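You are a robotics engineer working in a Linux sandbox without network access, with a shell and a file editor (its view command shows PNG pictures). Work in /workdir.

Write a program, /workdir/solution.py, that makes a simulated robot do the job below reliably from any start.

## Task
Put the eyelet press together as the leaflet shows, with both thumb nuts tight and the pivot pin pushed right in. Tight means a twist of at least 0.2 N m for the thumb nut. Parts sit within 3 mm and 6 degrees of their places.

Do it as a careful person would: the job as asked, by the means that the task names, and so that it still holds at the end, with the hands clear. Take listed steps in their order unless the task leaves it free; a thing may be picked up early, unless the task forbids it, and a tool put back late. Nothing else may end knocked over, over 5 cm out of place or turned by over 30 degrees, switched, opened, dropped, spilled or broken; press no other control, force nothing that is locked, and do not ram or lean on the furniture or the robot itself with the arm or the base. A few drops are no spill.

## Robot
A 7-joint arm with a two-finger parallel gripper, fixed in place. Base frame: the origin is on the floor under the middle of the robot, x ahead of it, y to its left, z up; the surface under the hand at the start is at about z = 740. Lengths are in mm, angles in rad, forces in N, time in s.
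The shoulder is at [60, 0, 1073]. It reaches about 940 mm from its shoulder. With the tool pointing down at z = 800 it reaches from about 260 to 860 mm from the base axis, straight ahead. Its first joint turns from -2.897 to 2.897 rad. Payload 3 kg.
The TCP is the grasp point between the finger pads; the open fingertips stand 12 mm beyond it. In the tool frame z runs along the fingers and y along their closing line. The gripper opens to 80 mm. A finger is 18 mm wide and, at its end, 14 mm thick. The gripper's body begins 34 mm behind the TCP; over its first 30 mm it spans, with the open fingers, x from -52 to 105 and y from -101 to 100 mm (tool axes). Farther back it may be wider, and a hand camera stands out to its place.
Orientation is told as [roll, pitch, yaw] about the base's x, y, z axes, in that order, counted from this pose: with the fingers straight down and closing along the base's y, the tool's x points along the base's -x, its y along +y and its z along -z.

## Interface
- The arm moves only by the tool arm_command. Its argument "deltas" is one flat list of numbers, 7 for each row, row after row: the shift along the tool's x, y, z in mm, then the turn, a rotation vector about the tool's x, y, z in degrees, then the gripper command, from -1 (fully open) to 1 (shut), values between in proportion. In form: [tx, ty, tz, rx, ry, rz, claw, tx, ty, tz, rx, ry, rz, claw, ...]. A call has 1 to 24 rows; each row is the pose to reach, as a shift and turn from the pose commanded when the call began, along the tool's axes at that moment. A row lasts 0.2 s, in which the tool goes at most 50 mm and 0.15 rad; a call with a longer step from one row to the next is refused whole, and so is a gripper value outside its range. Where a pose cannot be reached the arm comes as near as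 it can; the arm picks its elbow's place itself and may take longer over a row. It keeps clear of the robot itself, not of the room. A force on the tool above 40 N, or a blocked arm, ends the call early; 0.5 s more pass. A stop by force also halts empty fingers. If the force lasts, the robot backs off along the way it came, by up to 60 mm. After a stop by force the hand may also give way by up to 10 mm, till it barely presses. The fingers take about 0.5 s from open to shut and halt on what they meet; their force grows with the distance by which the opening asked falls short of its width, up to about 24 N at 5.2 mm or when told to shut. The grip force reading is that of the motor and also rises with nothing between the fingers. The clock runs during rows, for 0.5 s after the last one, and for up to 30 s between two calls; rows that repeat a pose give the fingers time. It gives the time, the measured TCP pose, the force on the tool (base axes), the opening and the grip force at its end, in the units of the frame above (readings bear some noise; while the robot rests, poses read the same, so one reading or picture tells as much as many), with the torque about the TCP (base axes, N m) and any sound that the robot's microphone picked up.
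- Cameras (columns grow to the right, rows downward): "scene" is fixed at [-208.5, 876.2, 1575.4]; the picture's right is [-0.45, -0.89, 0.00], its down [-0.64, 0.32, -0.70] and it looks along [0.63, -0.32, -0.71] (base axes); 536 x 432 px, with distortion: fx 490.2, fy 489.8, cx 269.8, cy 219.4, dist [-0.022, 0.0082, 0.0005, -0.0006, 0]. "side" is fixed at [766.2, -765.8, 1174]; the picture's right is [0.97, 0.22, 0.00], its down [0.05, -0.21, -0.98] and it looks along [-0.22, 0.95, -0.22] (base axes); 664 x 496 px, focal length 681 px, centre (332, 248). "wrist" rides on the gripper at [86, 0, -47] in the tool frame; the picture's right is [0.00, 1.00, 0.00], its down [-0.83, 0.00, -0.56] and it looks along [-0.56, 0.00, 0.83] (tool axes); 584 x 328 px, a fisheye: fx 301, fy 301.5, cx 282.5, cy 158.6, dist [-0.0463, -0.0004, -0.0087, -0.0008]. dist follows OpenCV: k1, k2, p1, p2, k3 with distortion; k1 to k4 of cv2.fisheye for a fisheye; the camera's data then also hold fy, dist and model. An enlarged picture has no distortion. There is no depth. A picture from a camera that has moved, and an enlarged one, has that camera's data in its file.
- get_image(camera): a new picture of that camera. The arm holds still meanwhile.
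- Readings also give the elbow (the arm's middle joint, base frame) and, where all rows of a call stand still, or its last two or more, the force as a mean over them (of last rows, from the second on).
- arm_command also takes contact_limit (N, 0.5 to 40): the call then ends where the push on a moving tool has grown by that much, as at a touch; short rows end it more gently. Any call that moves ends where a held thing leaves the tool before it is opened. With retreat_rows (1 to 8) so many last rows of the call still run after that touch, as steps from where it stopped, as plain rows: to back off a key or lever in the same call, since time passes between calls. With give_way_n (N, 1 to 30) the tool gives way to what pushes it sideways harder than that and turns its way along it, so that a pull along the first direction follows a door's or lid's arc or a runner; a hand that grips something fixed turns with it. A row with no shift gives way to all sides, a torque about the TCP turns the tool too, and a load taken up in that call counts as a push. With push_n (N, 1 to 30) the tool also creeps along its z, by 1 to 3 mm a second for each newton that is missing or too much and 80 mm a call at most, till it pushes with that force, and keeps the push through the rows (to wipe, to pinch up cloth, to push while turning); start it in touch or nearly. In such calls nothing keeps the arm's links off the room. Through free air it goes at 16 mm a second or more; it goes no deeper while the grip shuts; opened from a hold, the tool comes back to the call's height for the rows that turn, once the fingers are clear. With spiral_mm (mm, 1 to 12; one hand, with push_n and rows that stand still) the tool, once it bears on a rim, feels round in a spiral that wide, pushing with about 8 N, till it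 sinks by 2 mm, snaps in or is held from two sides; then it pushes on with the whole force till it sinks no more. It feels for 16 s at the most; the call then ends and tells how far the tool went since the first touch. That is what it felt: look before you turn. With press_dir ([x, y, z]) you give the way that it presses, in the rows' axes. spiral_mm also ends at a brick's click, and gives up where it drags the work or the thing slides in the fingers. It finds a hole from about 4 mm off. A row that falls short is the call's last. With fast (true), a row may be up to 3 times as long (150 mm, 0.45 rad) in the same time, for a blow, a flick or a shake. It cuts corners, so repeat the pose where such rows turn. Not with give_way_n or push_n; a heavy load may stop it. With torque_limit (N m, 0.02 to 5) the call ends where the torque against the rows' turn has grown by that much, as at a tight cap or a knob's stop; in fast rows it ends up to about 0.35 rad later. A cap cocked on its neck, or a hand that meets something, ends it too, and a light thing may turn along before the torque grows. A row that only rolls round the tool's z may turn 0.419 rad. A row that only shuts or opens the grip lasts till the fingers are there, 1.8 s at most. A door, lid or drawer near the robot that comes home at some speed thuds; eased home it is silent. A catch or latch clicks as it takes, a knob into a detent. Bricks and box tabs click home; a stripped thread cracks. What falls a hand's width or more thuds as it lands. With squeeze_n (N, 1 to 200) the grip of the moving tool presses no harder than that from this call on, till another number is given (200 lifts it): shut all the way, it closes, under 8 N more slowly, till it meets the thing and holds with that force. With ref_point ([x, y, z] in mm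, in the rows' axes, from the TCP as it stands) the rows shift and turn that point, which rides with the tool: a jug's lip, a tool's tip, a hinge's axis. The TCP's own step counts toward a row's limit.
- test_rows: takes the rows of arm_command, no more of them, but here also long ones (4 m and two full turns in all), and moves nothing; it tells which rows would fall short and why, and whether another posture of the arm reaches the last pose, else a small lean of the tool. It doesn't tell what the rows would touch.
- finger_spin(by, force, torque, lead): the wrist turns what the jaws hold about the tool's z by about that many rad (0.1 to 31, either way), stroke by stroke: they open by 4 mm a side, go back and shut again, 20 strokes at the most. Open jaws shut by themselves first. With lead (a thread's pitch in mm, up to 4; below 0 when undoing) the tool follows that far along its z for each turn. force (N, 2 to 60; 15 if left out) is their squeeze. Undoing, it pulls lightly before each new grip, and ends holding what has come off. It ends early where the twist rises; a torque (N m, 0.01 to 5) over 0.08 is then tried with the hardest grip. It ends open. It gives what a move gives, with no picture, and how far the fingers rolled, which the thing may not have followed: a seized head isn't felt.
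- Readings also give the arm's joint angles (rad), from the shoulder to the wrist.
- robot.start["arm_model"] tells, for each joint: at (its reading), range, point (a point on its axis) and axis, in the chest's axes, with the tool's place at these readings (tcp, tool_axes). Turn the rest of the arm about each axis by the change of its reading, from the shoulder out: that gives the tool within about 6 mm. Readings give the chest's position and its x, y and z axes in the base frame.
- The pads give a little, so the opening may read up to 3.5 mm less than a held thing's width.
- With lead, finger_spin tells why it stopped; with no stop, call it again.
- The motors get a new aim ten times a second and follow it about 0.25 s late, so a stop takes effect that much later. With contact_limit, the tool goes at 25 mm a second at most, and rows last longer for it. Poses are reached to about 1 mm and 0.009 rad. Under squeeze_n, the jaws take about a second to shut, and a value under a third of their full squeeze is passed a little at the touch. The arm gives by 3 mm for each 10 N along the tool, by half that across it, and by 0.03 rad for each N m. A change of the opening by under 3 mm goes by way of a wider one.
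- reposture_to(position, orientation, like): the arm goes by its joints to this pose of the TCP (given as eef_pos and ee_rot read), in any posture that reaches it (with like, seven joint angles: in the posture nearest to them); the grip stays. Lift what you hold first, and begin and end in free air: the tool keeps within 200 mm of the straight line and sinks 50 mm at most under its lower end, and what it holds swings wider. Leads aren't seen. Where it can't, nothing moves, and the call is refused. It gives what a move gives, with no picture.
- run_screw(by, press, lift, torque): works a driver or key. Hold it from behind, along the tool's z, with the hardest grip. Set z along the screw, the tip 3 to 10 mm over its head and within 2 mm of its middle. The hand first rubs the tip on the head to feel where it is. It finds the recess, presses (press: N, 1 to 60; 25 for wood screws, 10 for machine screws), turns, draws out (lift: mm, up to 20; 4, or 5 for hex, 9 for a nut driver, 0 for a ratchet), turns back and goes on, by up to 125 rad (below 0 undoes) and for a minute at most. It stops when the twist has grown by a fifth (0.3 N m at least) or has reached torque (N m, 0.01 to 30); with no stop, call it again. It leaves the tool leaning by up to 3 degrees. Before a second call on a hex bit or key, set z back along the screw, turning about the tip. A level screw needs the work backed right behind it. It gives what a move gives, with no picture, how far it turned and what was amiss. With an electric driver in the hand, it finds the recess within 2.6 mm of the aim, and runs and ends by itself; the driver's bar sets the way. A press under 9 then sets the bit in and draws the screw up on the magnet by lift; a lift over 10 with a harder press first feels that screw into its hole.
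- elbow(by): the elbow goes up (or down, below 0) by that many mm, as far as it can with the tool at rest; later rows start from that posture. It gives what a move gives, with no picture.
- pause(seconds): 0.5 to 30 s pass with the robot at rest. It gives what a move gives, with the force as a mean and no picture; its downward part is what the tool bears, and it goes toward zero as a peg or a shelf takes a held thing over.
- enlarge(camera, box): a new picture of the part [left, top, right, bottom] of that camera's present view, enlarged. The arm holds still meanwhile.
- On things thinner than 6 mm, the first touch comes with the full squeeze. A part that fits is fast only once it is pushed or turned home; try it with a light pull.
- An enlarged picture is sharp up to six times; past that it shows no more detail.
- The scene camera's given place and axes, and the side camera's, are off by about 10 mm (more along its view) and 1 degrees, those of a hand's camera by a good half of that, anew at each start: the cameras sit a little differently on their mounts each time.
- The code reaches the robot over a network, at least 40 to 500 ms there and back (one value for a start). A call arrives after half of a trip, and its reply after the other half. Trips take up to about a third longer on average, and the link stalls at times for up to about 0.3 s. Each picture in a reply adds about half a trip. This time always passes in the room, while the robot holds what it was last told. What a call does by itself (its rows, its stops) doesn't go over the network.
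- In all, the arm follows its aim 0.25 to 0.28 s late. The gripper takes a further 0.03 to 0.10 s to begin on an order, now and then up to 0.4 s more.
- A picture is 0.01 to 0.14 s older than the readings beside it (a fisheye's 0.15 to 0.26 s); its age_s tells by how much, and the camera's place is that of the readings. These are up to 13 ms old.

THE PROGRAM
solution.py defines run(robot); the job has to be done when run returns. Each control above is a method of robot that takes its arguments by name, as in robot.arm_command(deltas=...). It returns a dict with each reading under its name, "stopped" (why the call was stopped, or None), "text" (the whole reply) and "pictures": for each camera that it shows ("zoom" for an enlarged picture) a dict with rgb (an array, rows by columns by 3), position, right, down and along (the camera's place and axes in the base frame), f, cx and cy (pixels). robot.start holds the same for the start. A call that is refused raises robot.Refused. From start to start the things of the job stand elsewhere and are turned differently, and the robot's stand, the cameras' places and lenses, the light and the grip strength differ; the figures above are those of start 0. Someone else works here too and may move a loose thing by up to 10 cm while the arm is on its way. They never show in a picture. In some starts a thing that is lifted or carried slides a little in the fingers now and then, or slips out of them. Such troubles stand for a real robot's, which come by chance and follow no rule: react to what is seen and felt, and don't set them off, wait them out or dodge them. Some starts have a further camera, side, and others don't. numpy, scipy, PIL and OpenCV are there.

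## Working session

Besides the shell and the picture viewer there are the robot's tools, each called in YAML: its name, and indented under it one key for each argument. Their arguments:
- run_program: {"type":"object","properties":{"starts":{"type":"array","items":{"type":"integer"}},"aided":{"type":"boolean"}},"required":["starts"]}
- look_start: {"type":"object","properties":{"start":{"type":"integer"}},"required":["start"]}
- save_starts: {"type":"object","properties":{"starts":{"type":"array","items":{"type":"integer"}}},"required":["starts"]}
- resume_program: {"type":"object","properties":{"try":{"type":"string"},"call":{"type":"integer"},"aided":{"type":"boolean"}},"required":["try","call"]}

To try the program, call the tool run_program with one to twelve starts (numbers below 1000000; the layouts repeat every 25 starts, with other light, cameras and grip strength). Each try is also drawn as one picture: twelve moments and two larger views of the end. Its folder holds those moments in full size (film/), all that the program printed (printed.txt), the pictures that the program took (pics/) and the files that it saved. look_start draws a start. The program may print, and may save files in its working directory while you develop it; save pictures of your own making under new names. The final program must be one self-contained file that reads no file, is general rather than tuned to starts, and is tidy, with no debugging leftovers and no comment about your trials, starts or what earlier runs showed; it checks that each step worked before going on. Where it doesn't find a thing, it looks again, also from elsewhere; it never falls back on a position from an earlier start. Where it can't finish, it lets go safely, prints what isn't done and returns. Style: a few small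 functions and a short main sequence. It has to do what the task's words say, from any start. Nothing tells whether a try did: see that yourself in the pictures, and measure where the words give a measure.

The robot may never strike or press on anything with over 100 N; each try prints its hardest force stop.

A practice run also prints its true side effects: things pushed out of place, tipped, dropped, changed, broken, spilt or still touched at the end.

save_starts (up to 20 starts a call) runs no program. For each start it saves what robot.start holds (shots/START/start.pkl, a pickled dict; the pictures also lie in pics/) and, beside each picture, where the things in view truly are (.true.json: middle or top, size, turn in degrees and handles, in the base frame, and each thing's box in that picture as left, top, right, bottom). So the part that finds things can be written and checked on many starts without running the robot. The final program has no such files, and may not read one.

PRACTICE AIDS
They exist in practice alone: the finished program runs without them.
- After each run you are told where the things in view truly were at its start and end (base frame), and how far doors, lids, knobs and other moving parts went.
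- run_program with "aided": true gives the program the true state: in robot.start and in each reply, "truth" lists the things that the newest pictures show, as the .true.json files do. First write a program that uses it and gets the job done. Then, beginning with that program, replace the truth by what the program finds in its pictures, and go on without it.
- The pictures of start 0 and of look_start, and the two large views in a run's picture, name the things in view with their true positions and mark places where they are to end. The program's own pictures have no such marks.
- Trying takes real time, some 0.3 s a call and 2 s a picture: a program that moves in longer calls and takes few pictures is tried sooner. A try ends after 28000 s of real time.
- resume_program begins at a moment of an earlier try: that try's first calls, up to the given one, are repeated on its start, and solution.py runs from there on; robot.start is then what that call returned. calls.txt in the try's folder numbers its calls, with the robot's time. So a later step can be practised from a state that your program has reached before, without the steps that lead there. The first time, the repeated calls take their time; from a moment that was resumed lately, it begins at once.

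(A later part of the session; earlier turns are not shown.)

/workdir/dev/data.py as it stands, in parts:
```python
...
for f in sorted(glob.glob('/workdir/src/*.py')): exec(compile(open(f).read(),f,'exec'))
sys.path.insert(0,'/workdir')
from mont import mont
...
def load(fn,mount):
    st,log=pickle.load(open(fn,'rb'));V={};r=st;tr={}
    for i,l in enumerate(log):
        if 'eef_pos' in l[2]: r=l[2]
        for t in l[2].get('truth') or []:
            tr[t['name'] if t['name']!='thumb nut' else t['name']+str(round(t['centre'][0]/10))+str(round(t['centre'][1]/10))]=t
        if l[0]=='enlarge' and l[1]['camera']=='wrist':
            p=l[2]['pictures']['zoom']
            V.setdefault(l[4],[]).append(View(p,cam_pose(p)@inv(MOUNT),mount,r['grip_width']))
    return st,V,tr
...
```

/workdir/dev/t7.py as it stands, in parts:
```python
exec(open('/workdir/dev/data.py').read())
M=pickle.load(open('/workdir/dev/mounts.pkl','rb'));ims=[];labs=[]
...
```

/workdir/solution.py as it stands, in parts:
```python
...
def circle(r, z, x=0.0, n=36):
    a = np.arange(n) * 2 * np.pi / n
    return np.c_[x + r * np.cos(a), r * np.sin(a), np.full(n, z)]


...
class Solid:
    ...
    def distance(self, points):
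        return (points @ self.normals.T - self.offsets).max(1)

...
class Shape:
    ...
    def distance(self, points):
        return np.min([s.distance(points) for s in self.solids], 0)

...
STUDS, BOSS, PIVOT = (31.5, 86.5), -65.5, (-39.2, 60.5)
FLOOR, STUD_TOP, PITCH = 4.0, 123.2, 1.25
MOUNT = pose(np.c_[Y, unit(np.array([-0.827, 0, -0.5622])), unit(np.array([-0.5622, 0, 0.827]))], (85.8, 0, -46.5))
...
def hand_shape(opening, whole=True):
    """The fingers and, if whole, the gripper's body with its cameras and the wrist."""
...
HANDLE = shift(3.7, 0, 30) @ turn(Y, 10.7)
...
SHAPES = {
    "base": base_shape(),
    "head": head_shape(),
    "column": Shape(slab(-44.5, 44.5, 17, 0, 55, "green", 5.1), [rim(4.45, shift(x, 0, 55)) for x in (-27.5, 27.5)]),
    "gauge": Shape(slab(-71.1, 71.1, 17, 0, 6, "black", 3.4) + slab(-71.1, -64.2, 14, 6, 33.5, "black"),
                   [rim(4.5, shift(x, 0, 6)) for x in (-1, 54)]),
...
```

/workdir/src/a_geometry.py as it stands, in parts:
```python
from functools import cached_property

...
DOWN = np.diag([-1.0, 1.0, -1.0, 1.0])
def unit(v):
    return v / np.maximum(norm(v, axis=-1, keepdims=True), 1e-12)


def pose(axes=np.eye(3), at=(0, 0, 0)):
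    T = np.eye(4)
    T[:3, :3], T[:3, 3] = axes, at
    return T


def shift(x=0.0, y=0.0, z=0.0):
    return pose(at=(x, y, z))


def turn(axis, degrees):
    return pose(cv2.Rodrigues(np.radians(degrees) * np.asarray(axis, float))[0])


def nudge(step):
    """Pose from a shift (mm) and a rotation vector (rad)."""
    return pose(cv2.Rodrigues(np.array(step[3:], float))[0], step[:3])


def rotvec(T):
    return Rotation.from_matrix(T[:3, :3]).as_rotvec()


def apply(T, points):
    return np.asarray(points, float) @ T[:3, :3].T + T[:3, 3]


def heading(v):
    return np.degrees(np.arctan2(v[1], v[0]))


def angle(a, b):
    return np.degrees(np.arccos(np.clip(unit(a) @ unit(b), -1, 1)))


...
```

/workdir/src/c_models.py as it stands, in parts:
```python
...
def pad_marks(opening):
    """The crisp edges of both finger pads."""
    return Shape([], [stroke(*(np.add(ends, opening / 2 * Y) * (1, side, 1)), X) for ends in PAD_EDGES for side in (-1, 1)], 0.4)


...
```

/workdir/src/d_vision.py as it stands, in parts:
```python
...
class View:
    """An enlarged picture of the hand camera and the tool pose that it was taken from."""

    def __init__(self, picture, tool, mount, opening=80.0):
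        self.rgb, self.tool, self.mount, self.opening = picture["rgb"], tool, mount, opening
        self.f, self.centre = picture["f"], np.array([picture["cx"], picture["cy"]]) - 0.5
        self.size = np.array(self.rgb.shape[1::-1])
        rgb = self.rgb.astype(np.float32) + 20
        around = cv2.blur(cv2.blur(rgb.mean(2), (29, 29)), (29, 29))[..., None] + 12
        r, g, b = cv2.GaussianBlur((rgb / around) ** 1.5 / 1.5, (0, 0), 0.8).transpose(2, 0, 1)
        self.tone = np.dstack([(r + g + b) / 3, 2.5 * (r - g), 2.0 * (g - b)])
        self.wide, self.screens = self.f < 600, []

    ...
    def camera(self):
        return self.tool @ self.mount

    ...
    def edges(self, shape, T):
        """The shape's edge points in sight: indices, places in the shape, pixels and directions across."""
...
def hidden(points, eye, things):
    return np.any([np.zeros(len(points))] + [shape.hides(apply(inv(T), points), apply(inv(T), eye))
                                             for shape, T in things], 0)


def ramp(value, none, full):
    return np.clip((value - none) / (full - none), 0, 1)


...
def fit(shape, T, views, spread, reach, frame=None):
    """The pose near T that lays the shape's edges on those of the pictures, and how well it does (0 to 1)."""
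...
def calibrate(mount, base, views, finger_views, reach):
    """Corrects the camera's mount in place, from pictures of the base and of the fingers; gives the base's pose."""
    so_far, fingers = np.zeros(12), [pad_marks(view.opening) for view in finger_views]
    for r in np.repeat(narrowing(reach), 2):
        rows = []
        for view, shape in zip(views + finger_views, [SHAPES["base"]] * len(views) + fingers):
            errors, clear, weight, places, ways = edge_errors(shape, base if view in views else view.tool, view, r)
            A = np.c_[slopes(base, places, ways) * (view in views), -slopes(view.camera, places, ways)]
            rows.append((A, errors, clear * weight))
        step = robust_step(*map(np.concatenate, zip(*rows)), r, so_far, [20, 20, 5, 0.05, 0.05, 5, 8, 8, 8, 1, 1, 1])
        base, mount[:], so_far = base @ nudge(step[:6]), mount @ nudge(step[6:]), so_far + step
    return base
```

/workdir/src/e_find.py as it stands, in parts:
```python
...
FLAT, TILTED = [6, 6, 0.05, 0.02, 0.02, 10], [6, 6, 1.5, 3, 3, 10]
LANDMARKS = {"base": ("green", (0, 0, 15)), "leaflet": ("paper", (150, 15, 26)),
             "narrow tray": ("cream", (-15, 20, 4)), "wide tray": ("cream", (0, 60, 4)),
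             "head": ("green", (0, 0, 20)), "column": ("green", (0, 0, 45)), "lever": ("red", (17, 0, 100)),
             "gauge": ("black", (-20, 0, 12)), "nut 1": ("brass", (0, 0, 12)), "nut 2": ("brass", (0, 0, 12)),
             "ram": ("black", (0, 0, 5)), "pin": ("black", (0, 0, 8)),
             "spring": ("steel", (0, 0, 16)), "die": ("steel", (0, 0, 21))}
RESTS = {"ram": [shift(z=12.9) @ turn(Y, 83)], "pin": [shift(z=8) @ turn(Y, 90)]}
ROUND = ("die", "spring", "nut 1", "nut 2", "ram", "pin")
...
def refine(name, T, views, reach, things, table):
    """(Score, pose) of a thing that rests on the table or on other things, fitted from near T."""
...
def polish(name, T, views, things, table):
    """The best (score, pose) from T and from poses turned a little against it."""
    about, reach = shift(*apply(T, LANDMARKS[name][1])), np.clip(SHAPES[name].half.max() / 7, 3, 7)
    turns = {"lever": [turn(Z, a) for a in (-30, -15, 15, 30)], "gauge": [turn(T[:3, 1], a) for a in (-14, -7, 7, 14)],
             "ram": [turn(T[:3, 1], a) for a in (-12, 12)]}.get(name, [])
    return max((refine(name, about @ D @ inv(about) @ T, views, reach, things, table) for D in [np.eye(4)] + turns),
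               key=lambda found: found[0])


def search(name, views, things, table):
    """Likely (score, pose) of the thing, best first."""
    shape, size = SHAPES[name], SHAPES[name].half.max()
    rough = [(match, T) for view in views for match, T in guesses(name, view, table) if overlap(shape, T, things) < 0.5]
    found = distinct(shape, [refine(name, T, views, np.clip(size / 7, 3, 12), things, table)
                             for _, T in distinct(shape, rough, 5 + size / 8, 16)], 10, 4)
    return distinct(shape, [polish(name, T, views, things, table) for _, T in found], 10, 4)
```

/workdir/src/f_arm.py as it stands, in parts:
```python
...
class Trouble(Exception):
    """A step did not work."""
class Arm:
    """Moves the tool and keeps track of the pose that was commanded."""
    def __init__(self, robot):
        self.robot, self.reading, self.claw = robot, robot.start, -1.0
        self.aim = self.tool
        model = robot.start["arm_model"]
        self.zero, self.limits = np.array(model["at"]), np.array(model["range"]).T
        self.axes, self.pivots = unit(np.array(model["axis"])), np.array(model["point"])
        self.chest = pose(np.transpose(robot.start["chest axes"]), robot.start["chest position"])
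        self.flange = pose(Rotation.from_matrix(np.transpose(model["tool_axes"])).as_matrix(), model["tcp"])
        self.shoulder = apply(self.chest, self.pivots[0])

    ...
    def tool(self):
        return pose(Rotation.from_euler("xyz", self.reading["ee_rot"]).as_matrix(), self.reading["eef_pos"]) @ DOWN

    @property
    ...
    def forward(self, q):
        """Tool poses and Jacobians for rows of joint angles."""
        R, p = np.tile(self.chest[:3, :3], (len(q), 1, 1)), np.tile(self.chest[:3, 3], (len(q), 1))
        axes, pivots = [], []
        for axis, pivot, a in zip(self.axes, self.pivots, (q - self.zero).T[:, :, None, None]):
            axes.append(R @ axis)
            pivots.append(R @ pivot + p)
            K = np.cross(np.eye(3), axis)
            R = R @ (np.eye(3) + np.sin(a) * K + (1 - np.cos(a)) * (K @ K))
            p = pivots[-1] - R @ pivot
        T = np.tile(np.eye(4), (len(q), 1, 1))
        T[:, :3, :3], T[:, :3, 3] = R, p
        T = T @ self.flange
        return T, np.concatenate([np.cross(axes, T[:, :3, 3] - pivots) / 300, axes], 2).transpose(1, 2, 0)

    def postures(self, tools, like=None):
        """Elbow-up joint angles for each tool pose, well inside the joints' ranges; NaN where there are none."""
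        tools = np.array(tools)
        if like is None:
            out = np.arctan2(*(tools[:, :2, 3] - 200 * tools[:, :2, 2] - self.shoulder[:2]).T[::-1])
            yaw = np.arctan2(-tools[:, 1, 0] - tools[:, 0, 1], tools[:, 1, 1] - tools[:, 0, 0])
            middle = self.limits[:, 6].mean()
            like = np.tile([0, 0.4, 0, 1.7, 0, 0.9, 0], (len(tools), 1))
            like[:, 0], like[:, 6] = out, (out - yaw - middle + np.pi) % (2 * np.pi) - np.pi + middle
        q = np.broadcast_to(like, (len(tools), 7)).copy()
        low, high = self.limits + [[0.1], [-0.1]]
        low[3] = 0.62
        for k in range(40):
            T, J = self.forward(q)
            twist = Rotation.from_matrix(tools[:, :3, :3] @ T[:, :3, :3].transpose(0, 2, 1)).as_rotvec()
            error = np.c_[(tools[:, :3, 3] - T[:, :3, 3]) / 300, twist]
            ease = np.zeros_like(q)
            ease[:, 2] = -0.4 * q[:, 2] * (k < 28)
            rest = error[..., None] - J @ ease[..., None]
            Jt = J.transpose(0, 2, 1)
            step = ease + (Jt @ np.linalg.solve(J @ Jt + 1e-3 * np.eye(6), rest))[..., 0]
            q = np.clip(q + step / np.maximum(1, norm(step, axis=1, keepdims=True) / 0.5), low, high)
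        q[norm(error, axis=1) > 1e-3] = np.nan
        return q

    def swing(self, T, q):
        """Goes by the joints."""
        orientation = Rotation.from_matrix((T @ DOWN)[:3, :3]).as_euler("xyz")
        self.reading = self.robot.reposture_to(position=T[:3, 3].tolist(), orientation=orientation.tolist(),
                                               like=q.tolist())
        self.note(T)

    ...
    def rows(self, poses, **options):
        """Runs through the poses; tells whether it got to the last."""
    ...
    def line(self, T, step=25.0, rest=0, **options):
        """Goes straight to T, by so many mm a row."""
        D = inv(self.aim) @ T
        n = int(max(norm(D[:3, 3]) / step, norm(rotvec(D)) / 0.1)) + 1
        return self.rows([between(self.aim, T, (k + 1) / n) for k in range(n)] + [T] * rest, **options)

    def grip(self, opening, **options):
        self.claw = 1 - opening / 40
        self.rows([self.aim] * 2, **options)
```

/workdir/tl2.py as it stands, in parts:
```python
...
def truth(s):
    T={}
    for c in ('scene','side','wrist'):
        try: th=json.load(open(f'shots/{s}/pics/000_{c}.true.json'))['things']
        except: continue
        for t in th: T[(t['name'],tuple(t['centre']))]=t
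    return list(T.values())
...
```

```bash
cd /workdir && python - <<'EOF'
s=open('src/e_find.py').read()
s=s.replace('''             "spring": ("steel", (0, 0, 16)), "die": ("steel", (0, 0, 21))}''','''             "die": ("steel", (0, 0, 21)), "spring": ("steel", (0, 0, 16))}''')
s=s.replace('''for a in (-12, 12)]}.get(name, [])
''','''for a in (-12, 12)]}.get(name, [])
    turns += [shift(2 * x, 2 * y) for x, y, _ in circle(1, 0, n=5)] * (name in ROUND)
''')
open('src/e_find.py','w').write(s)
s=open('src/f_arm.py').read()
s=s.replace('''"""Tool poses and Jacobians for rows of joint angles."""''','''"""For rows of joint angles: the tool's poses, and each joint's axes and places."""''')
s=s.replace('''        T = T @ self.flange
        return T, np.concatenate([np.cross(axes, T[:, :3, 3] - pivots) / 300, axes], 2).transpose(1, 2, 0)
''','''        return T @ self.flange, np.array(axes), np.array(pivots)

    def forearm(self, q):
        """Points along the core of the wrist and the forearm, for rows of joint angles."""
        _, axes, pivots = self.forward(q)
        return np.stack([pivots[5] + share * (pivots[3] - pivots[5]) + side * (1 - share) * axes[5]
                         for share in (0, 0.2, 0.4, 0.6) for side in (-70, 0, 70)], 1)
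''')
s=s.replace('''            T, J = self.forward(q)
''','''            T, axes, pivots = self.forward(q)
            J = np.concatenate([np.cross(axes, T[:, :3, 3] - pivots) / 300, axes], 2).transpose(1, 2, 0)
''')
s=s.replace('''        self.robot, self.reading, self.claw = robot, robot.start, -1.0
''','''        self.robot, self.reading, self.claw, self.bias = robot, robot.start, -1.0, np.eye(4)
''')
s=s.replace('''        return pose(Rotation.from_euler("xyz", self.reading["ee_rot"]).as_matrix(), self.reading["eef_pos"]) @ DOWN
''','''        axes = Rotation.from_euler("xyz", self.reading["ee_rot"]).as_matrix()
        return pose(axes, self.reading["eef_pos"]) @ DOWN @ self.bias
''')
s=s.replace('''    def grip(self''','''    def settle(self, T, tip=(0, 0, 0), within=0.3):
        """Corrects the aim till a point that rides with the tool is where it would be at T; gives the aim's lead."""
        for _ in range(6):
            miss = apply(T, tip) - apply(self.tool, tip)
            twist = rotvec(inv(self.tool) @ T)
            note("   settle", miss, np.degrees(twist))  #dbg
            if norm(miss) < within and norm(twist) < 0.012:
                break
            about = shift(*tip) @ nudge([0, 0, 0, *twist * (norm(twist) > 0.008)]) @ inv(shift(*tip))
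            self.rows([shift(*0.8 * miss) @ self.aim @ about] * 2)
        return self.aim @ inv(T)

    def grip(self''')
open('src/f_arm.py','w').write(s)
EOF
cat > src/g_plan.py <<'EOF'

# ---------------------------------------------------------------- choosing grasps

# Where the middle of the pads may go on each part (they close along y), the width there, and the extra cost.
PINCHES = {
    "die": [(shift(z=z), 20, 0) for z in (19, 24)],
    "gauge": [(shift(x, 0, 4), 34, abs(x + 10) / 15) for x in range(-58, 23, 8)] + [(shift(-67.6, 0, 20), 28, 5)],
    "column": [(shift(x, 0, 47), 34, abs(x) / 10) for x in range(-30, 31, 10)],
    "head": [(shift(x, 0, 17), 34, abs(x + 7) / 8) for x in range(-7, 29, 7)]
            + [(shift(x, 0, z), 26, abs(x + 7) / 8) for x in (-24, -31) for z in (42, 56)],
    "nut 1": [(shift(z=12), 26, 0)],
    "nut 2": [(shift(z=12), 26, 0)],
    "spring": [(shift(z=z), 23.3, 0) for z in (12, 15)],
    "ram": [(shift(z=z), 26, 0) for z in (7, 10, 13)] + [(shift(z=z), 12, 1) for z in (-16, -32)],
    "lever": [(HANDLE @ shift(z=85) @ turn(Z, a), 20.6, abs(a) / 90) for a in range(-60, 91, 30)],
    "pin": [(shift(z=z), 16, 0) for z in (8, 11, 14)],
}
GAP = 6.0
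# Sideways and upward margins (mm), with what it costs to come nearer than that.
FINGER_MARGINS = ((1, 1, np.inf), (3, 1, 3), (5, 1, 1), (8, 2.5, 0.6))
BODY_MARGINS = ((2, 2, np.inf), (5, 5, 3), (10, 10, 1), (20, 20, 0.3))
ARM_MARGINS = ((50, 60, np.inf), (75, 85, 1))


def spins(name):
    """The turns that leave a part looking the same."""
    return np.array([turn(Z, a) for a in range(0, 360, 15 if name in ROUND else 180 if name == "column" else 360)])


def skin(shape, spacing):
    """Points on the edges and just under the faces of a shape."""
    low, high = shape.middle - shape.half, shape.middle + shape.half
    grid = np.stack(np.meshgrid(*(np.arange(b - 0.5, a, -spacing) for a, b in zip(low, high))), -1).reshape(-1, 3)
    depth = shape.distance(grid)
    return np.r_[shape.corners, shape.points, grid[(depth < 0) & (depth > -spacing)]]


@cache
def hand_points(width):
    """Points on the fingers, as they go from this width to open, and on the rest of the hand."""
    body = skin(hand_shape(width), 8)
    return np.concatenate([skin(hand_shape(w, False), 4) for w in (width, width + 2 * GAP)]), body[body[:, 2] < -33]


@cache
def grasps(name):
    """The tool poses in the part's frame at which it can be held, their widths and their costs."""
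    shape, found = SHAPES[name], []
    pad = np.array([(x, 0, z) for x in np.arange(-8.5, 9) for z in np.arange(-5.5, 12) if abs(x) + z < 18])
    for frame, width, cost in PINCHES[name]:
        hand = hand_shape(width + 2 * GAP)
        for lean, flip, back in product(range(0, 360, 10), (0,) if name in ROUND else (0, 180), range(3, 14, 2)):
            G = frame @ turn(Y, lean) @ turn(Z, flip) @ DOWN @ shift(z=-back)
            patch = pad[shape.distance(apply(G, pad + (width / 2 - 0.6) * Y)) < 0]
            room = hand.distance(apply(inv(G), shape.points[::3])).min()
            if len(patch) > 20 and room > 2.5:
                found.append((G, width, cost + 12 / norm(patch.std(0)) + 2 * (room < 4.5)))
    return tuple(map(np.array, zip(*found)))


class Relief:
    """The heights of the things around a place, one for each square millimetre."""

    def __init__(self, things, table, around, half=420):
        self.corner, self.heights = np.round(around[:2]) - half, np.full((2 * half, 2 * half), table, np.float32)
        for shape, T in things:
            for solid in shape.solids:
                corners = apply(T, solid.corners)[:, :2] - self.corner
                low, high = np.clip([corners.min(0), corners.max(0) + 2], 0, 2 * half).astype(int)
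                part = np.s_[low[0]:high[0], low[1]:high[1]]
                top = solid.top(np.moveaxis(np.mgrid[part], 0, -1) + self.corner, T)
                self.heights[part] = np.maximum(self.heights[part], top)

    def crowding(self, points, margins):
        """The cost of each row of points coming down this near to the things."""
        cells = np.clip(points[..., :2] - (self.corner - 0.5).astype(np.float32), 0, len(self.heights) - 1).astype(np.int32)
        cells, cost = cells[..., 0] * len(self.heights) + cells[..., 1], np.zeros(len(points))
        for aside, above, price in margins:
            disc = cv2.getStructuringElement(cv2.MORPH_ELLIPSE if aside < 15 else cv2.MORPH_RECT, (2 * aside + 1,) * 2)
            cost[(points[..., 2] - cv2.dilate(self.heights, disc).ravel()[cells]).min(1) < above] += price
        return cost


def stance_costs(arm, relief, tools, widths):
    """What it costs to bring the hand down to each of these poses: for crowding and for the arm's posture."""
    cost = np.zeros(len(tools))
    for width in set(widths):
        for points, margins in zip(hand_points(width), (FINGER_MARGINS, BODY_MARGINS)):
            left = np.flatnonzero((widths == width) & np.isfinite(cost))
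            for i in (left[k:k + 1000] for k in range(0, len(left), 1000)):
                T = tools[i].astype(np.float32)
                cost[i] += relief.crowding(np.float32(points) @ T[:, :3, :3].transpose(0, 2, 1) + T[:, None, :3, 3], margins)
    i = np.flatnonzero(np.isfinite(cost))
    if len(i):
        q = arm.postures(tools[i])
        cost[i[np.isnan(q[:, 0])]] = np.inf
        q = np.nan_to_num(q)
        spare = np.minimum(q - arm.limits[0], arm.limits[1] - q).min(1)
        cost[i] += relief.crowding(arm.forearm(q), ARM_MARGINS) + ramp(spare, 0.5, 0) + ramp(q[:, 3], 1.0, 0.6)
    return cost


def ways_to_hold(arm, relief, name, places, wanted, most_lean=62, most_roll=90):
    """For each wanted grasp: its least cost on the part at any of the places, and that place."""
    G, widths, _ = grasps(name)
    tools = places[None] @ G[:, None]
    lean, roll = np.degrees(np.arccos(np.clip(-tools[..., 2, 2], -1, 1))), np.degrees(np.abs(tools[..., 2, 1]))
    g, p = np.nonzero((lean < most_lean) & (roll < most_roll) & wanted[:, None])
    cost = np.full(lean.shape, np.inf)
    cost[g, p] = (lean[g, p] / 35) ** 2 + stance_costs(arm, relief, tools[g, p], widths[g])
    return cost.min(1), places[cost.argmin(1)]
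EOF
cat > src/h_bench.py <<'EOF'

# ---------------------------------------------------------------- looking at the bench

class Bench:
    """What the robot knows of the things on the table, and how it finds that out."""

    def __init__(self, robot):
        self.robot, self.arm, self.mount, self.table = robot, Arm(robot), MOUNT.copy(), 740.0
        self.poses, self.built, self.held, self.hold = {}, [], None, None
        self.lens, scene = robot.start["pictures"]["wrist"], robot.start["pictures"]["scene"]
        self.ahead = heading(scene["position"] + scene["along"] * (self.table - scene["position"][2]) / scene["along"][2])

    def things(self, *but):
        return [(SHAPES[name], T) for name, T in self.poses.items() if name not in but]

    def relief(self, around, *but):
        return Relief(self.things(*but), self.table, around[:3, 3])

    def over(self, T):
        """The pose above T at which the hand travels, drawn in a little where T is far out."""
        inward = -30 * ramp(norm(T[:2, 3]), 700, 900) * unit(T[:2, 3])
        return shift(*inward, self.table + TRAVEL_HEIGHT - T[2, 3]) @ T

    def rise(self):
        if self.arm.aim[2, 3] < self.table + TRAVEL_HEIGHT - 15:
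            self.arm.line(self.over(self.arm.aim))

    def travel(self, T):
        """Goes to a pose at the travelling height or above it."""
        q = self.arm.postures([T])[0]
        if np.isnan(q[0]):
            raise Trouble("out of reach")
        self.rise()
        self.arm.swing(T, q)

    def picture(self, points=None):
        """A view of the hand camera: enlarged on these points, or else as wide as it is high."""
        lens, size = self.lens, np.array(self.lens["rgb"].shape[1::-1])
        middle, half = np.array([lens["cx"], lens["cy"]]), size[1] / 2
        if points is not None:
            K = np.array([[lens["f"], 0, lens["cx"]], [0, lens["fy"], lens["cy"]], [0, 0, 1]])
            local = apply(inv(self.arm.tool @ self.mount), points)[None]
            px = cv2.fisheye.projectPoints(local, np.zeros(3), np.zeros(3), K, np.array(lens["dist"]))[0][0].clip(0, size)
            middle, half = (px.min(0) + px.max(0)) / 2, np.clip(np.ptp(px, axis=0).max() / 2 + 14, 28, half)
        middle = np.clip(middle, half, size - half)
        shot = self.robot.enlarge(camera="wrist", box=np.r_[middle - half, middle + half].astype(int).tolist())
        shot = shot["pictures"]["zoom"]
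        axes = Rotation.from_matrix(np.c_[shot["right"], shot["down"], shot["along"]]).as_matrix()
        tool = pose(axes, shot["position"]) @ inv(MOUNT)
        self.arm.bias = self.arm.bias @ inv(self.arm.tool) @ tool
        view = View(shot, tool, self.mount, self.arm.opening, wide=points is None)
        view.hand = {"fingers": (hand_shape(self.arm.opening - 4, False), tool)}
        if self.held:
            view.hand[self.held] = SHAPES[self.held], tool @ self.hold
        return view

    def screened(self, views, name):
        """The views, each knowing what may stand in front of this thing."""
        for view in views:
            view.screens = self.things(name) + [thing for key, thing in view.hand.items() if key != name]
        return views

    def viewpoint(self, spot, yaw, pitch):
        R = turn(Z, heading(spot) + yaw) @ turn(Y, pitch) @ DOWN
        eye, sight = (R @ self.mount)[:3, 3], (R @ self.mount)[:3, 2]
        return shift(*spot - eye + sight * (self.table + TRAVEL_HEIGHT + eye[2] - spot[2]) / sight[2]) @ R

    def look_at(self, name, T, unlike=None, wide=False):
        """Goes to where the thing shows best, from another side than in the view given, and takes a picture."""
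        points = apply(T, SHAPES[name].points[::3])
        spot = points.mean(0)
        tools = [self.viewpoint(spot, yaw, pitch) for yaw in range(-120, 121, 20) for pitch in (-10, 5, 20)]

        def merit(tool):
            eye = apply(tool, self.mount[:3, 3])
            apart = 0 if unlike is None else min(angle(eye - spot, unlike.camera[:3, 3] - spot), 45)
            slant = abs(angle(eye - spot, Z) - 29) + abs(angle(tool[:2, 0], -spot[:2]) - 55) / 4
            return apart / 100 - hidden(points, eye, self.things(name)).mean() - slant / 300

        reached = [tool for tool, q in zip(tools, self.arm.postures(tools)) if np.isfinite(q[0])]
        self.travel(max(reached or tools, key=merit))
        return self.picture(None if wide else points)

    def sweep(self, reach, pitch, azimuths):
        views = []
        for azimuth in azimuths:
            self.travel(turn(Z, self.ahead + azimuth) @ shift(reach, 0, self.table + 360) @ turn(Y, pitch) @ DOWN)
            views.append(self.picture())
        return views

    def identify(self, name, views):
        """Finds a thing in wide views; where that leaves doubt, it looks closely at each likely place."""
        found = [f for f in search(name, self.screened(views, name), self.things(name), self.table) if f[0] > 0.05]
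        note("search", name, [(round(s, 2), T[:3, 3].round()) for s, T in found])  #dbg
        if found and name in PINCHES and (found[0][0] < 0.2 or sum(s > 0.65 * found[0][0] for s, _ in found) > 1 or name == "die"):
            closer, close, spot = [], None, np.zeros(3)
            for _, T in found:
                if norm(apply(T, SHAPES[name].middle) - spot) > 15:
                    close, spot = self.look_at(name, T), apply(T, SHAPES[name].middle)
                closer.append(polish(name, T, self.screened([close], name), self.things(name), self.table))
                show("identify", name, [close], *closer[-1])  #dbg
                if closer[-1][0] > 0.42:
                    break
            found = [f for f in closer if f[0] > SEEN]
        if found:
            self.poses[name] = max(found, key=lambda f: f[0])[1]

    def survey(self):
        """Finds all that is loose, looking from further places while something is missing."""
        self.poses = {name: T for name, T in self.poses.items() if self.built and name in self.built + ["base"]}
        views = []
        for sweep in SWEEPS:
            views += self.sweep(*sweep)
            for name in LANDMARKS:
                if name not in self.poses and name != self.held and (name == "base" or "base" in self.poses):
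                    self.identify(name, views)
                    if "base" in self.poses and np.array_equal(self.mount, MOUNT):
                        self.calibrate()
            if len(self.poses) + bool(self.held) == len(SHAPES):
                break
        scene_shot(self, views)  #dbg

    def calibrate(self):
        base, views = self.poses["base"], []
        for yaw, pitch in ((-80, 5), (0, -10), (80, 5)):
            self.travel(self.viewpoint(apply(base, 45 * Z), yaw, pitch))
            self.arm.rows([self.arm.aim])
            views.append(self.picture(apply(base, SHAPES["base"].corners)))
        fingers = [self.picture(apply(self.arm.tool, [(9, 36 * side, 14), (-9, 56 * side, -10)])) for side in (-1, 1)]
        base = calibrate(self.mount, base, self.screened(views, "base"), [], 12)
        base = calibrate(self.mount, base, views, [], 7)
        self.poses["base"] = calibrate(self.mount, base, views, fingers, 4)
        self.table = self.poses["base"][2, 3]
        note("mount", self.mount[:3, 3] - MOUNT[:3, 3], self.table)  #dbg

    def locate(self, name):
        """Measures a loose part from two sides; gives the views."""
        for again in (False, True):
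            if again or name not in self.poses:
                self.survey()
            if name in self.poses:
                views = [self.look_at(name, self.poses[name])]
                views.append(self.look_at(name, self.poses[name], views[0]))
                score, T = polish(name, self.poses[name], self.screened(views, name), self.things(name), self.table)
                show("locate", name, views, score, T, self.poses[name])  #dbg
                if score > SEEN:
                    self.poses[name] = T
                    return views
        raise Trouble("it is not to be seen")

    def measure_hold(self, view):
        """Measures how the part sits between the fingers."""
        shape, T = SHAPES[self.held], view.tool @ self.hold
        starts = [shift(z=-slide) @ view.tool @ turn(Y, a) @ self.hold for slide in (0, 4) for a in (0, -6, 6)]
        T1, score = max((fit(shape, U, self.screened([view], self.held), [1, 0.3, 1, 1, 4, 2], 3, view.tool) for U in starts),
                       key=lambda f: f[1])
        show("hold", self.held, [view], score, T1, T, view.tool)  #dbg
        self.hold = inv(view.tool) @ T1

    def measure_press(self, anchor, view):
        """Measures where the base or the head stands; what is built goes along with the base."""
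        was = self.poses[anchor]
        T, score = fit(SHAPES[anchor], was, self.screened([view], anchor), FLAT, 4)
        show("press", anchor, [view], score, T, was, was)  #dbg
        for name in [anchor] + self.built * (anchor == "base"):
            self.poses[name] = T @ inv(was) @ self.poses[name]


TRAVEL_HEIGHT, SEEN = 290, 0.17
SWEEPS = ((660, 22, (-38, -19, 0, 19, 38)), (560, 22, (56, 28, 0, -28, -56)), (730, 15, (-28, -9, 9, 28)))
EOF
cat > src/i_steps.py <<'EOF'

# ---------------------------------------------------------------- the steps

# In the leaflet's order: what each part goes on, its pose there, and how far it slides in along its own z.
SEATS = {
    "die": ("base", shift(BOSS, 0, 21.7), 12.1),
    "gauge": ("base", shift(32.5, 0, 17), STUD_TOP - 17),
    "column": ("base", shift(59, 0, 23), STUD_TOP - 23),
    "head": ("base", shift(9, 0, 78), STUD_TOP - 78),
    "nut 1": ("base", shift(STUDS[0], 0, 103.8), STUD_TOP - 103.8),
    "nut 2": ("base", shift(STUDS[1], 0, 103.8), STUD_TOP - 103.8),
    "spring": ("head", shift(-74.5, 0, 25.8), 4.2),
    "ram": ("head", shift(-74.5, 0, 47.6), 65),
    "lever": ("head", shift(PIVOT[0], 0, PIVOT[1] - 13.2), 24.7),
    "pin": ("head", shift(PIVOT[0], -13, PIVOT[1]) @ turn(X, 90), 30.1),
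}


def seat(bench, name):
    return bench.poses[SEATS[name][0]] @ SEATS[name][1]


def levelled(name, T):
    """A round part that lies, turned about its own axis till its y is level."""
    if name not in ROUND or abs(T[2, 2]) > 0.9:
        return T
    y = unit(np.cross(Z, T[:3, 2]))
    return pose(np.c_[np.cross(y, T[:3, 2]), y, T[:3, 2]], T[:3, 3])


def plan(bench, name, goals, most_lean=62):
    """The cheapest (cost, grasp, width, pose at the pick, pose at the goal)."""
    G, widths, cost = grasps(name)
    T = levelled(name, bench.poses[name])
    taking, starts = ways_to_hold(bench.arm, bench.relief(T, name), name, T @ spins(name), cost < np.inf, most_roll=22)
    giving, ends = ways_to_hold(bench.arm, bench.relief(goals[0], name), name, goals, taking < np.inf, most_lean)
    k = np.argmin(cost + taking + giving)
    note("plan", name, "cost", cost[k], taking[k], giving[k], "at", G[k][:3, 3], "z", G[k][:3, 2], "x", G[k][:3, 0])  #dbg
    return (cost + taking + giving)[k], G[k], widths[k], starts[k], ends[k]


def take(bench, name, views, grasp, width):
    """Picks the part up, after a last look from just above it."""
    arm = bench.arm
    tool = bench.poses[name] @ grasp
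    bench.travel(bench.over(tool))
    arm.claw = 1 - min(width + 30, 80) / 40
    arm.line(shift(z=70) @ tool, rest=1)
    view = bench.picture(apply(bench.poses[name], SHAPES[name].corners))
    score, T = refine(name, bench.poses[name], bench.screened([view], name), 3, bench.things(name), bench.table)
    show("last", name, [view], score, T, bench.poses[name])  #dbg
    if score < SEEN:
        raise Trouble("it is no longer where it was")
    score, T = refine(name, T, bench.screened(views + [view], name), 2, bench.things(name), bench.table)
    tool = T @ grasp
    arm.grip(width + 2 * GAP)
    arm.line(shift(z=22) @ tool, 12, contact_limit=8)
    lead = arm.settle(shift(z=22) @ tool, within=0.5)
    free = arm.force
    arm.line(lead @ tool, 3, contact_limit=4)
    note("  down", (inv(tool) @ arm.tool)[:3, 3], arm.force - free, arm.reading["stopped"])  #dbg
    arm.grip(0)
    arm.rows([arm.aim] * 2)
    note("  shut", width, arm.opening, arm.reading["finger_force"], arm.force - free)  #dbg
    bench.held, bench.hold = name, inv(arm.tool) @ T
    del bench.poses[name]
    arm.line(shift(z=40) @ arm.aim, 5, rest=2)
    note("  lifted", arm.opening, arm.force - free, arm.reading["wrist_torque"])  #dbg
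    if abs(arm.opening - width) > 5:
        raise Trouble("it is not in the fingers")


def look_at_held(bench, *also):
    part = apply(bench.arm.tool @ bench.hold, SHAPES[bench.held].corners)
    view = bench.picture(np.concatenate([part, *also]))
    bench.measure_hold(view)
    return view


def bring(bench, name, spin):
    """Carries the part to just before its seat, and lines it up by sight."""
    arm, (anchor, _, length) = bench.arm, SEATS[name]

    def tool(back):
        return seat(bench, name) @ spin @ shift(z=back) @ inv(bench.hold)

    bench.travel(bench.over(tool(length + 12)))
    arm.line(tool(length + 12), 20, rest=1)
    look_at_held(bench)
    bench.measure_press(anchor, bench.picture(apply(bench.poses[anchor], SHAPES[anchor].corners)))
    arm.line(tool(length + 2), 4, rest=1, contact_limit=4)
    lead = arm.settle(tool(length + 2), apply(bench.hold, (0, 0, SHAPES[name].corners[:, 2].min())), 0.25)
    return lead


def height(bench, name):
    """How far the held part is from its seat."""
    return (inv(seat(bench, name)) @ bench.arm.tool @ bench.hold)[2, 3]


def push(bench, name, back, step, force):
    arm, free = bench.arm, bench.arm.force
    arm.line(shift(*seat(bench, name)[:3, 2] * (back - height(bench, name))) @ arm.aim, step, contact_limit=force)
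    note("  push", back, (inv(seat(bench, name)) @ arm.tool @ bench.hold)[:3, 3], (arm.force - free) @ seat(bench, name)[:3, :3], arm.reading["stopped"])  #dbg
    return height(bench, name)


def insert(bench, name):
    length = SEATS[name][2]
    if push(bench, name, max(length - 6, -1.5), 0.7, 4) > max(length - 4, 1):
        note("  STUCK")  #dbg
    if length > 12:
        push(bench, name, 4, 3, 8)
        push(bench, name, -2, 0.7, 5)


def screw(bench, name):
    arm = bench.arm
    push(bench, name, SEATS[name][2] - 6, 0.7, 4)
    for _ in range(6):
        arm.reading = bench.robot.finger_spin(by=31, force=15, torque=0.3, lead=PITCH)
        arm.aim = arm.tool
        note("  spin", height(bench, name), arm.reading["text"])  #dbg
        if arm.reading["stopped"] or height(bench, name) < 1:
            break


def let_go(bench, width):
    arm = bench.arm
    bench.poses[bench.held], bench.held = arm.tool @ bench.hold, None
    arm.grip(width + 2 * GAP)
    arm.line(shift(z=35) @ arm.aim, 7)


def fit_part(bench, name):
    views = bench.locate(name)
    goals = seat(bench, name) @ shift(z=6 * (name == "column")) @ spins(name)
    cost, grasp, width, bench.poses[name], goal = plan(bench, name, goals, 3 if "nut" in name else 62)
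    if cost == np.inf:
        raise Trouble("there is no way to hold it")
    spin = pose((inv(seat(bench, name)) @ goal)[:3, :3])
    take(bench, name, views, grasp, width)
    bring(bench, name, spin)
    (screw if "nut" in name else insert)(bench, name)
    let_go(bench, width)
    bench.arm.claw = -1
    bench.poses[name] = seat(bench, name)
    view = bench.look_at(name, bench.poses[name])
    T, score = fit(SHAPES[name], bench.poses[name], bench.screened([view], name), [0.3, 0.3, 3, 1, 1, 1], 4, bench.poses[name])
    show("seated", name, [view], score, T, bench.poses[name], bench.poses[name])  #dbg
    bench.built.append(name)


def run(robot):
    bench = Bench(robot)
    for name in SEATS:
        checkpoint(bench, name)  #dbg
        if name not in bench.built:
            fit_part(bench, name)
EOF
sed -i 's/from functools import cached_property/from functools import cache, cached_property\nfrom itertools import product/' src/a_geometry.py
python - <<'EOF'
s=open('/workdir/src/d_vision.py').read()
s=s.replace("mount, opening=80.0):","mount, opening, wide):").replace("self.wide, self.screens = self.f < 600, []","self.wide, self.hand, self.screens = wide, {}, []")
s=s.replace("[pad_marks(view.opening) for view in finger_views]","[pad_marks(80)] * len(finger_views)")
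open('/workdir/src/d_vision.py','w').write(s)
s=open('/workdir/dev/data.py').read()
s=s.replace("r['grip_width']))","r['grip_width'],l[4]=='survey'))").replace("sys.path.insert","note=show=scene_shot=checkpoint=lambda *a:None\nsys.path.insert",1)
open('/workdir/dev/data.py','w').write(s)
EOF
cat > dev/harness.py <<'EOF'

import pickle,time,traceback,types
np.set_printoptions(precision=2,suppress=True,linewidth=200)
LOG=types.SimpleNamespace(f=None,spy=None,n=0,t0=time.time(),fits=[],states={})
class Spy:
    def __init__(s,robot): s.r=robot;s.start=robot.start;s.Refused=robot.Refused;s.log=[];s.time=0;s.truth={}
    def __getattr__(s,n):
        def f(**k):
            r=getattr(s.r,n)(**k);s.log.append((n,k,{a:b for a,b in r.items() if a!='pictures'}));s.time=r.get('time_s',s.time)
            for t in r.get('truth') or []: s.truth[t['name']]=t
            odd=[l for l in r['text'].split('\n') if l.split(':')[0] not in r or l.startswith('sound')]
            if odd and n not in('enlarge','finger_spin'): note('     >',n,' '.join(odd)[:230])
            return r
        return f
def note(*a):
    print(f'{len(LOG.spy.log)} {LOG.spy.time:.0f}s',*[round(float(x),2) if isinstance(x,float) else x for x in a],file=LOG.f,flush=True)
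def dots(im,v,shape,T,col):
    for p in v.edges(shape,T)[2]: cv2.circle(im,tuple((p*16).astype(int)),12,col,-1,cv2.LINE_AA,4)
def pack(v): return dict(jpg=cv2.imencode('.png',v.rgb)[1],f=v.f,cx=v.centre[0]+.5,cy=v.centre[1]+.5,tool=v.tool,mount=v.mount,opening=v.opening,wide=v.wide,hand={k:t[1] for k,t in v.hand.items()})
def show(tag,name,views,score,T,was=None,frame=np.eye(4)):
    m=SHAPES[name].middle
    note(f'[{LOG.n}]',tag,name,'score',float(score),*(('at',apply(T,m)) if was is None else ('moved',(apply(T,m)-apply(was,m))@frame[:3,:3],np.degrees(rotvec(T@inv(was)))@frame[:3,:3])))
    ims=[]
    for v in views:
        im=v.rgb[...,::-1].copy();dots(im,v,SHAPES[name],T,(255,0,255));ims.append(cv2.resize(im,(584,584)))
        if not hasattr(v,'packed'): v.packed=pack(v)
    cv2.imwrite(f'v{LOG.n:03}_{tag}_{name.replace(" ","")}.jpg',np.hstack(ims))
    LOG.fits.append((LOG.n,tag,name,[v.packed for v in views],score,T,was,dict(LOG.bench.poses),LOG.bench.table));LOG.n+=1
def scene_shot(bench,views):
    ims=[]
    for v in views[:5]:
        im=v.rgb[...,::-1].copy();v.screens=[]
        for n,T in bench.poses.items(): dots(im,v,SHAPES[n],T,(255,0,255))
        ims.append(im)
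    cv2.imwrite(f's{LOG.n:03}_scene.jpg',np.hstack(ims[1:4]));note(f'[{LOG.n}] survey',{n:apply(T,SHAPES[n].middle).round().astype(int).tolist() for n,T in bench.poses.items()})
    LOG.fits.append((LOG.n,'survey','',[pack(v) for v in views],0,None,None,dict(bench.poses),bench.table));LOG.n+=1
def checkpoint(bench,name):
    global STATE
    LOG.bench=bench
    if STATE:
        bench.__dict__.update(STATE['bench']);bench.arm.__dict__.update(STATE['arm']);STATE=None
    if name in bench.built: return
    note('=====',name,f'real {time.time()-LOG.t0:.0f}')
    LOG.states[len(LOG.spy.log)]=pickle.dumps(dict(bench={k:v for k,v in bench.__dict__.items() if k not in('robot','arm','lens')},arm={k:v for k,v in bench.arm.__dict__.items() if k in('aim','claw','bias')}))
    if name==STOP: raise KeyboardInterrupt
main=run
def run(robot):
    LOG.spy=spy=Spy(robot);LOG.f=open('out.txt','w')
    if START: spy.start={**START,**robot.start,'pictures':START['pictures']};START['pictures']['wrist']['rgb']=np.zeros((328,584,3),np.uint8)
    try: main(spy)
    except KeyboardInterrupt: pass
    except Exception: note(traceback.format_exc())
    finally:
        note(f'end real {time.time()-LOG.t0:.0f}')
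        st={**spy.start,'pictures':{c:{k:v for k,v in p.items() if k!='rgb'} for c,p in spy.start['pictures'].items()}}
        pickle.dump((st,spy.log,LOG.fits,LOG.states),open('log.pkl','wb'))
EOF
cat > build.py <<'EOF'
"""build.py            -> final solution.py (no #dbg lines)
build.py dev [stop=NAME] [from=RUN:CALL] [extra=FILE] -> with logging harness"""
import sys,glob,pickle,re
parts=[open(f).read().strip('\n') for f in sorted(glob.glob('/workdir/src/*.py'))]
s='\n\n\n'.join(parts)+'\n'
if 'dev' in sys.argv:
    o=dict(a.split('=') for a in sys.argv[2:])
    if 'extra' in o: s+=open(o['extra']).read()
    s+=open('/workdir/dev/harness.py').read()+f"STOP={o.get('stop')!r}\n"
    if 'from' in o:
        r,c=o['from'].split(':');st,_,_,states=pickle.load(open(f'/workdir/runs/{r}/log.pkl','rb'))
        s+=f"START=pickle.loads({pickle.dumps(st)!r})\nSTATE=pickle.loads({states[int(c)]!r})\n"
    else: s+='START=STATE=None\n'
else: s=''.join(l for l in s.splitlines(True) if not l.rstrip().endswith('#dbg'))
compile(s,'solution.py','exec');open('/workdir/solution.py','w').write(s);print(s.count('\n'),'lines')
EOF
cat > dev/t8.py <<'EOF'
exec(open('/workdir/dev/data.py').read())
import types
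FO={**pickle.load(open('/workdir/dev/found0.pkl','rb')),**pickle.load(open('/workdir/dev/found13.pkl','rb'))}
if len(sys.argv)>2: note=lambda *a:print(*[round(float(x),1) if isinstance(x,float) else x for x in a])
for s in eval(sys.argv[1]):
    st=pickle.load(open(f'/workdir/shots/{s}/start.pkl','rb'));b=Bench(types.SimpleNamespace(start=st));b.poses=dict(FO[s]);b.table=b.poses['base'][2,3];line='';t0=time.time()
    for n in SEATS:
        goals=seat(b,n)@shift(z=6*(n=='column'))@spins(n)
        c,G,w,A,B=plan(b,n,goals,3 if 'nut' in n else 62);b.poses[n]=seat(b,n)
        line+=f" {n[:3]} {c:.1f}({angle((A@G)[:3,2],-Z):.0f},{angle((B@G)[:3,2],-Z):.0f})" if c<1e9 else f' {n.upper()}-NONE'
    print(s,line,round(time.time()-t0),flush=True)
EOF
export OMP_NUM_THREADS=1 OPENBLAS_NUM_THREADS=1; python dev/t8.py "[4]" v
```

```text
plan die cost 3.6 0.0 0.0 at [ 0.  0. 27.] z [ 0.  0. -1.] x [-1.  0.  0.]
plan gauge cost 7.2 0.1 0.4 at [-67.6   0.   25. ] z [ 0.  0. -1.] x [-1.  0.  0.]
plan column cost 1.9 0.0 4.3 at [ 0.  0. 54.] z [ 0.  0. -1.] x [-1.  0.  0.]
plan head cost 2.9 0.1 0.4 at [ 1.56  0.   25.86] z [-0.17  0.   -0.98] x [-0.98  0.    0.17]
plan nut 1 cost 3.1 0.0 0.3 at [ 0.  0. 15.] z [ 0.  0. -1.] x [-1.  0.  0.]
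plan nut 2 cost 3.1 0.3 0.0 at [ 0.  0. 15.] z [ 0.  0. -1.] x [-1.  0.  0.]
plan spring cost 2.7 0.1 0.4 at [ 0.87  0.   19.92] z [-0.17  0.   -0.98] x [-0.98  0.    0.17]
plan ram cost 3.1 inf inf at [ 0.  0. 10.] z [ 0.  0. -1.] x [-1.  0.  0.]
plan lever cost 2.1 0.0 0.0 at [ 19.52   0.   116.52] z [-0.01  0.   -1.  ] x [ 1.   -0.   -0.01]
plan pin cost 4.3 0.1 2.7 at [10.83  0.   15.91] z [-0.98  0.   -0.17] x [-0.17  0.    0.98]
4  die 3.6(0,0) gau 7.8(9,0) col 6.2(0,0) hea 3.3(10,10) nut 3.4(0,0) nut 3.4(0,0) spr 3.1(10,10) RAM-NONE lev 2.1(1,1) pin 7.1(11,31) 18
```

```bash
cd /workdir && sed -i "s/3 if 'nut' in n else 62/3 if 'nut' in n else 90/" dev/t8.py && sed -i 's/3 if "nut" in name else 62/3 if "nut" in name else 90/' src/i_steps.py && export OMP_NUM_THREADS=1 OPENBLAS_NUM_THREADS=1; python dev/t8.py "range(13,25)" > /tmp/b.txt 2>&1 & python dev/t8.py "range(13)"; wait; cat /tmp/b.txt
```

```text
0  DIE-NONE gau 7.8(7,0) col 6.2(0,0) hea 3.3(10,10) nut 5.3(0,0) nut 3.1(0,0) spr 4.8(10,10) ram 8.6(16,70) lev 2.2(9,9) pin 6.6(18,36) 18
1  die 4.2(10,10) gau 7.6(4,0) COLUMN-NONE hea 3.5(10,10) nut 3.4(0,0) nut 3.1(0,0) spr 3.4(10,10) RAM-NONE lev 3.2(21,21) pin 7.1(9,31) 8
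2  die 3.9(10,10) GAUGE-NONE col 7.0(0,0) hea 3.5(10,10) nut 6.4(0,0) nut 3.1(0,0) spr 6.1(10,10) RAM-NONE lev 2.1(1,1) pin 10.7(22,36) 7
3  die 3.6(0,0) gau 7.2(16,10) col 6.2(0,0) hea 3.9(10,10) nut 3.4(0,0) nut 3.1(0,0) spr 3.4(0,0) ram 7.3(35,50) lev 2.1(1,1) pin 7.3(22,25) 7
4  die 3.6(0,0) gau 7.8(9,0) col 6.2(0,0) hea 3.3(10,10) nut 3.4(0,0) nut 3.4(0,0) spr 3.1(10,10) ram 9.6(6,80) lev 2.1(1,1) pin 7.1(11,31) 8
5  die 4.8(10,10) gau 8.5(15,0) col 8.1(30,30) hea 3.5(10,10) nut 3.4(0,0) nut 3.4(0,0) spr 5.4(10,10) RAM-NONE lev 2.1(1,1) pin 9.6(22,35) 7
6  die 3.6(0,0) gau 7.7(9,0) col 8.1(30,30) hea 3.5(10,10) nut 3.4(0,0) nut 3.1(0,0) spr 3.1(10,10) RAM-NONE lev 2.2(9,9) pin 7.9(20,36) 7
7  die 3.6(0,0) gau 7.6(10,10) col 6.5(0,0) hea 5.1(10,10) nut 3.4(0,0) nut 3.7(0,0) spr 4.5(0,0) ram 7.3(35,40) lev 2.1(1,1) pin 8.0(11,18) 6
8  die 3.6(0,0) GAUGE-NONE col 6.2(0,0) hea 3.5(10,10) nut 3.4(0,0) nut 3.1(0,0) spr 3.1(10,10) RAM-NONE lev 2.1(1,1) pin 9.1(22,25) 7
9  die 4.2(10,10) gau 8.4(17,0) col 6.5(0,0) hea 3.5(10,10) nut 5.0(0,0) nut 3.1(0,0) spr 3.1(10,10) RAM-NONE lev 2.2(9,9) pin 7.4(18,36) 7
10  die 3.9(0,0) gau 7.8(2,0) col 6.3(0,0) hea 3.5(10,10) nut 3.4(0,0) nut 3.1(0,0) spr 3.1(10,10) ram 13.3(15,90) lev 2.2(9,9) pin 21.8(21,90) 7
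11  die 3.6(0,0) gau 8.5(12,0) col 3.8(0,0) hea 3.9(0,0) nut 3.4(0,0) nut 3.1(0,0) spr 3.2(10,10) ram 13.5(15,80) lev 2.1(1,1) pin 8.0(22,25) 8
12  die 3.6(0,0) gau 8.2(1,0) col 6.2(0,0) hea 3.3(10,10) nut 4.4(0,0) nut 3.1(0,0) spr 3.1(10,10) ram 8.0(24,60) lev 2.1(1,1) pin 7.2(13,31) 8
13  die 3.7(0,0) gau 13.7(1,0) col 6.2(0,0) hea 3.5(10,10) nut 3.4(0,0) nut 3.1(0,0) SPRING-NONE RAM-NONE lev 2.2(9,9) PIN-NONE 17
14  die 3.6(0,0) gau 13.7(11,10) col 6.2(0,0) hea 3.7(10,10) nut 3.4(0,0) nut 4.9(0,0) spr 3.1(10,10) ram 6.9(24,50) lev 2.6(9,9) pin 7.4(16,36) 7
15  die 3.9(10,10) gau 11.5(30,30) col 6.5(0,0) hea 3.5(10,10) nut 4.4(0,0) nut 4.5(0,0) spr 3.3(10,10) ram 14.8(15,80) lev 2.7(12,12) pin 8.1(20,36) 7
16  die 4.6(20,20) gau 7.9(19,0) col 8.6(40,40) hea 3.9(0,0) nut 3.4(0,0) nut 6.1(0,0) spr 3.4(10,10) ram 10.1(18,80) lev 3.2(21,21) pin 7.1(9,31) 7
17  die 3.6(0,0) gau 7.7(14,0) COLUMN-NONE hea 3.5(10,10) nut 3.4(0,0) nut 9.8(0,0) spr 6.6(20,20) ram 10.0(25,60) lev 3.3(21,21) pin 8.7(11,31) 7
18  die 3.6(0,0) gau 7.6(12,10) col 6.2(0,0) hea 3.5(10,10) nut 3.4(0,0) nut 3.1(0,0) spr 3.4(0,0) RAM-NONE lev 2.7(12,12) PIN-NONE 7
19  die 3.6(0,0) gau 16.6(8,10) col 6.2(0,0) hea 3.3(10,10) nut 3.4(0,0) nut 3.4(0,0) spr 5.9(20,20) ram 7.8(23,60) lev 2.2(9,9) pin 7.8(12,31) 7
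20  die 3.9(10,10) gau 12.5(0,0) col 7.9(40,40) hea 4.6(10,10) nut 3.4(0,0) nut 3.1(0,0) spr 5.1(10,10) RAM-NONE lev 4.0(26,26) pin 9.1(39,42) 8
21  die 3.6(0,0) GAUGE-NONE col 6.2(0,0) hea 4.0(0,0) nut 3.4(0,0) nut 3.1(0,0) spr 3.1(10,10) ram 7.6(45,40) lev 4.0(26,26) pin 8.8(13,31) 8
22  die 3.6(0,0) gau 7.1(10,10) col 6.5(0,0) hea 3.5(10,10) nut 3.4(0,0) nut 3.1(0,0) spr 3.1(10,10) RAM-NONE lev 2.2(9,9) pin 8.1(21,25) 7
23  die 3.6(0,0) gau 10.3(30,30) col 6.4(0,0) hea 3.5(10,10) nut 3.4(0,0) nut 3.1(0,0) spr 3.1(10,10) ram 8.2(11,70) lev 2.1(1,1) pin 7.2(13,31) 7
24  die 3.6(0,0) gau 7.5(14,20) col 6.4(0,0) hea 3.8(10,10) nut 3.4(0,0) nut 5.3(0,0) spr 3.1(10,10) ram 10.9(16,80) lev 2.2(9,9) pin 7.7(10,31) 8
```

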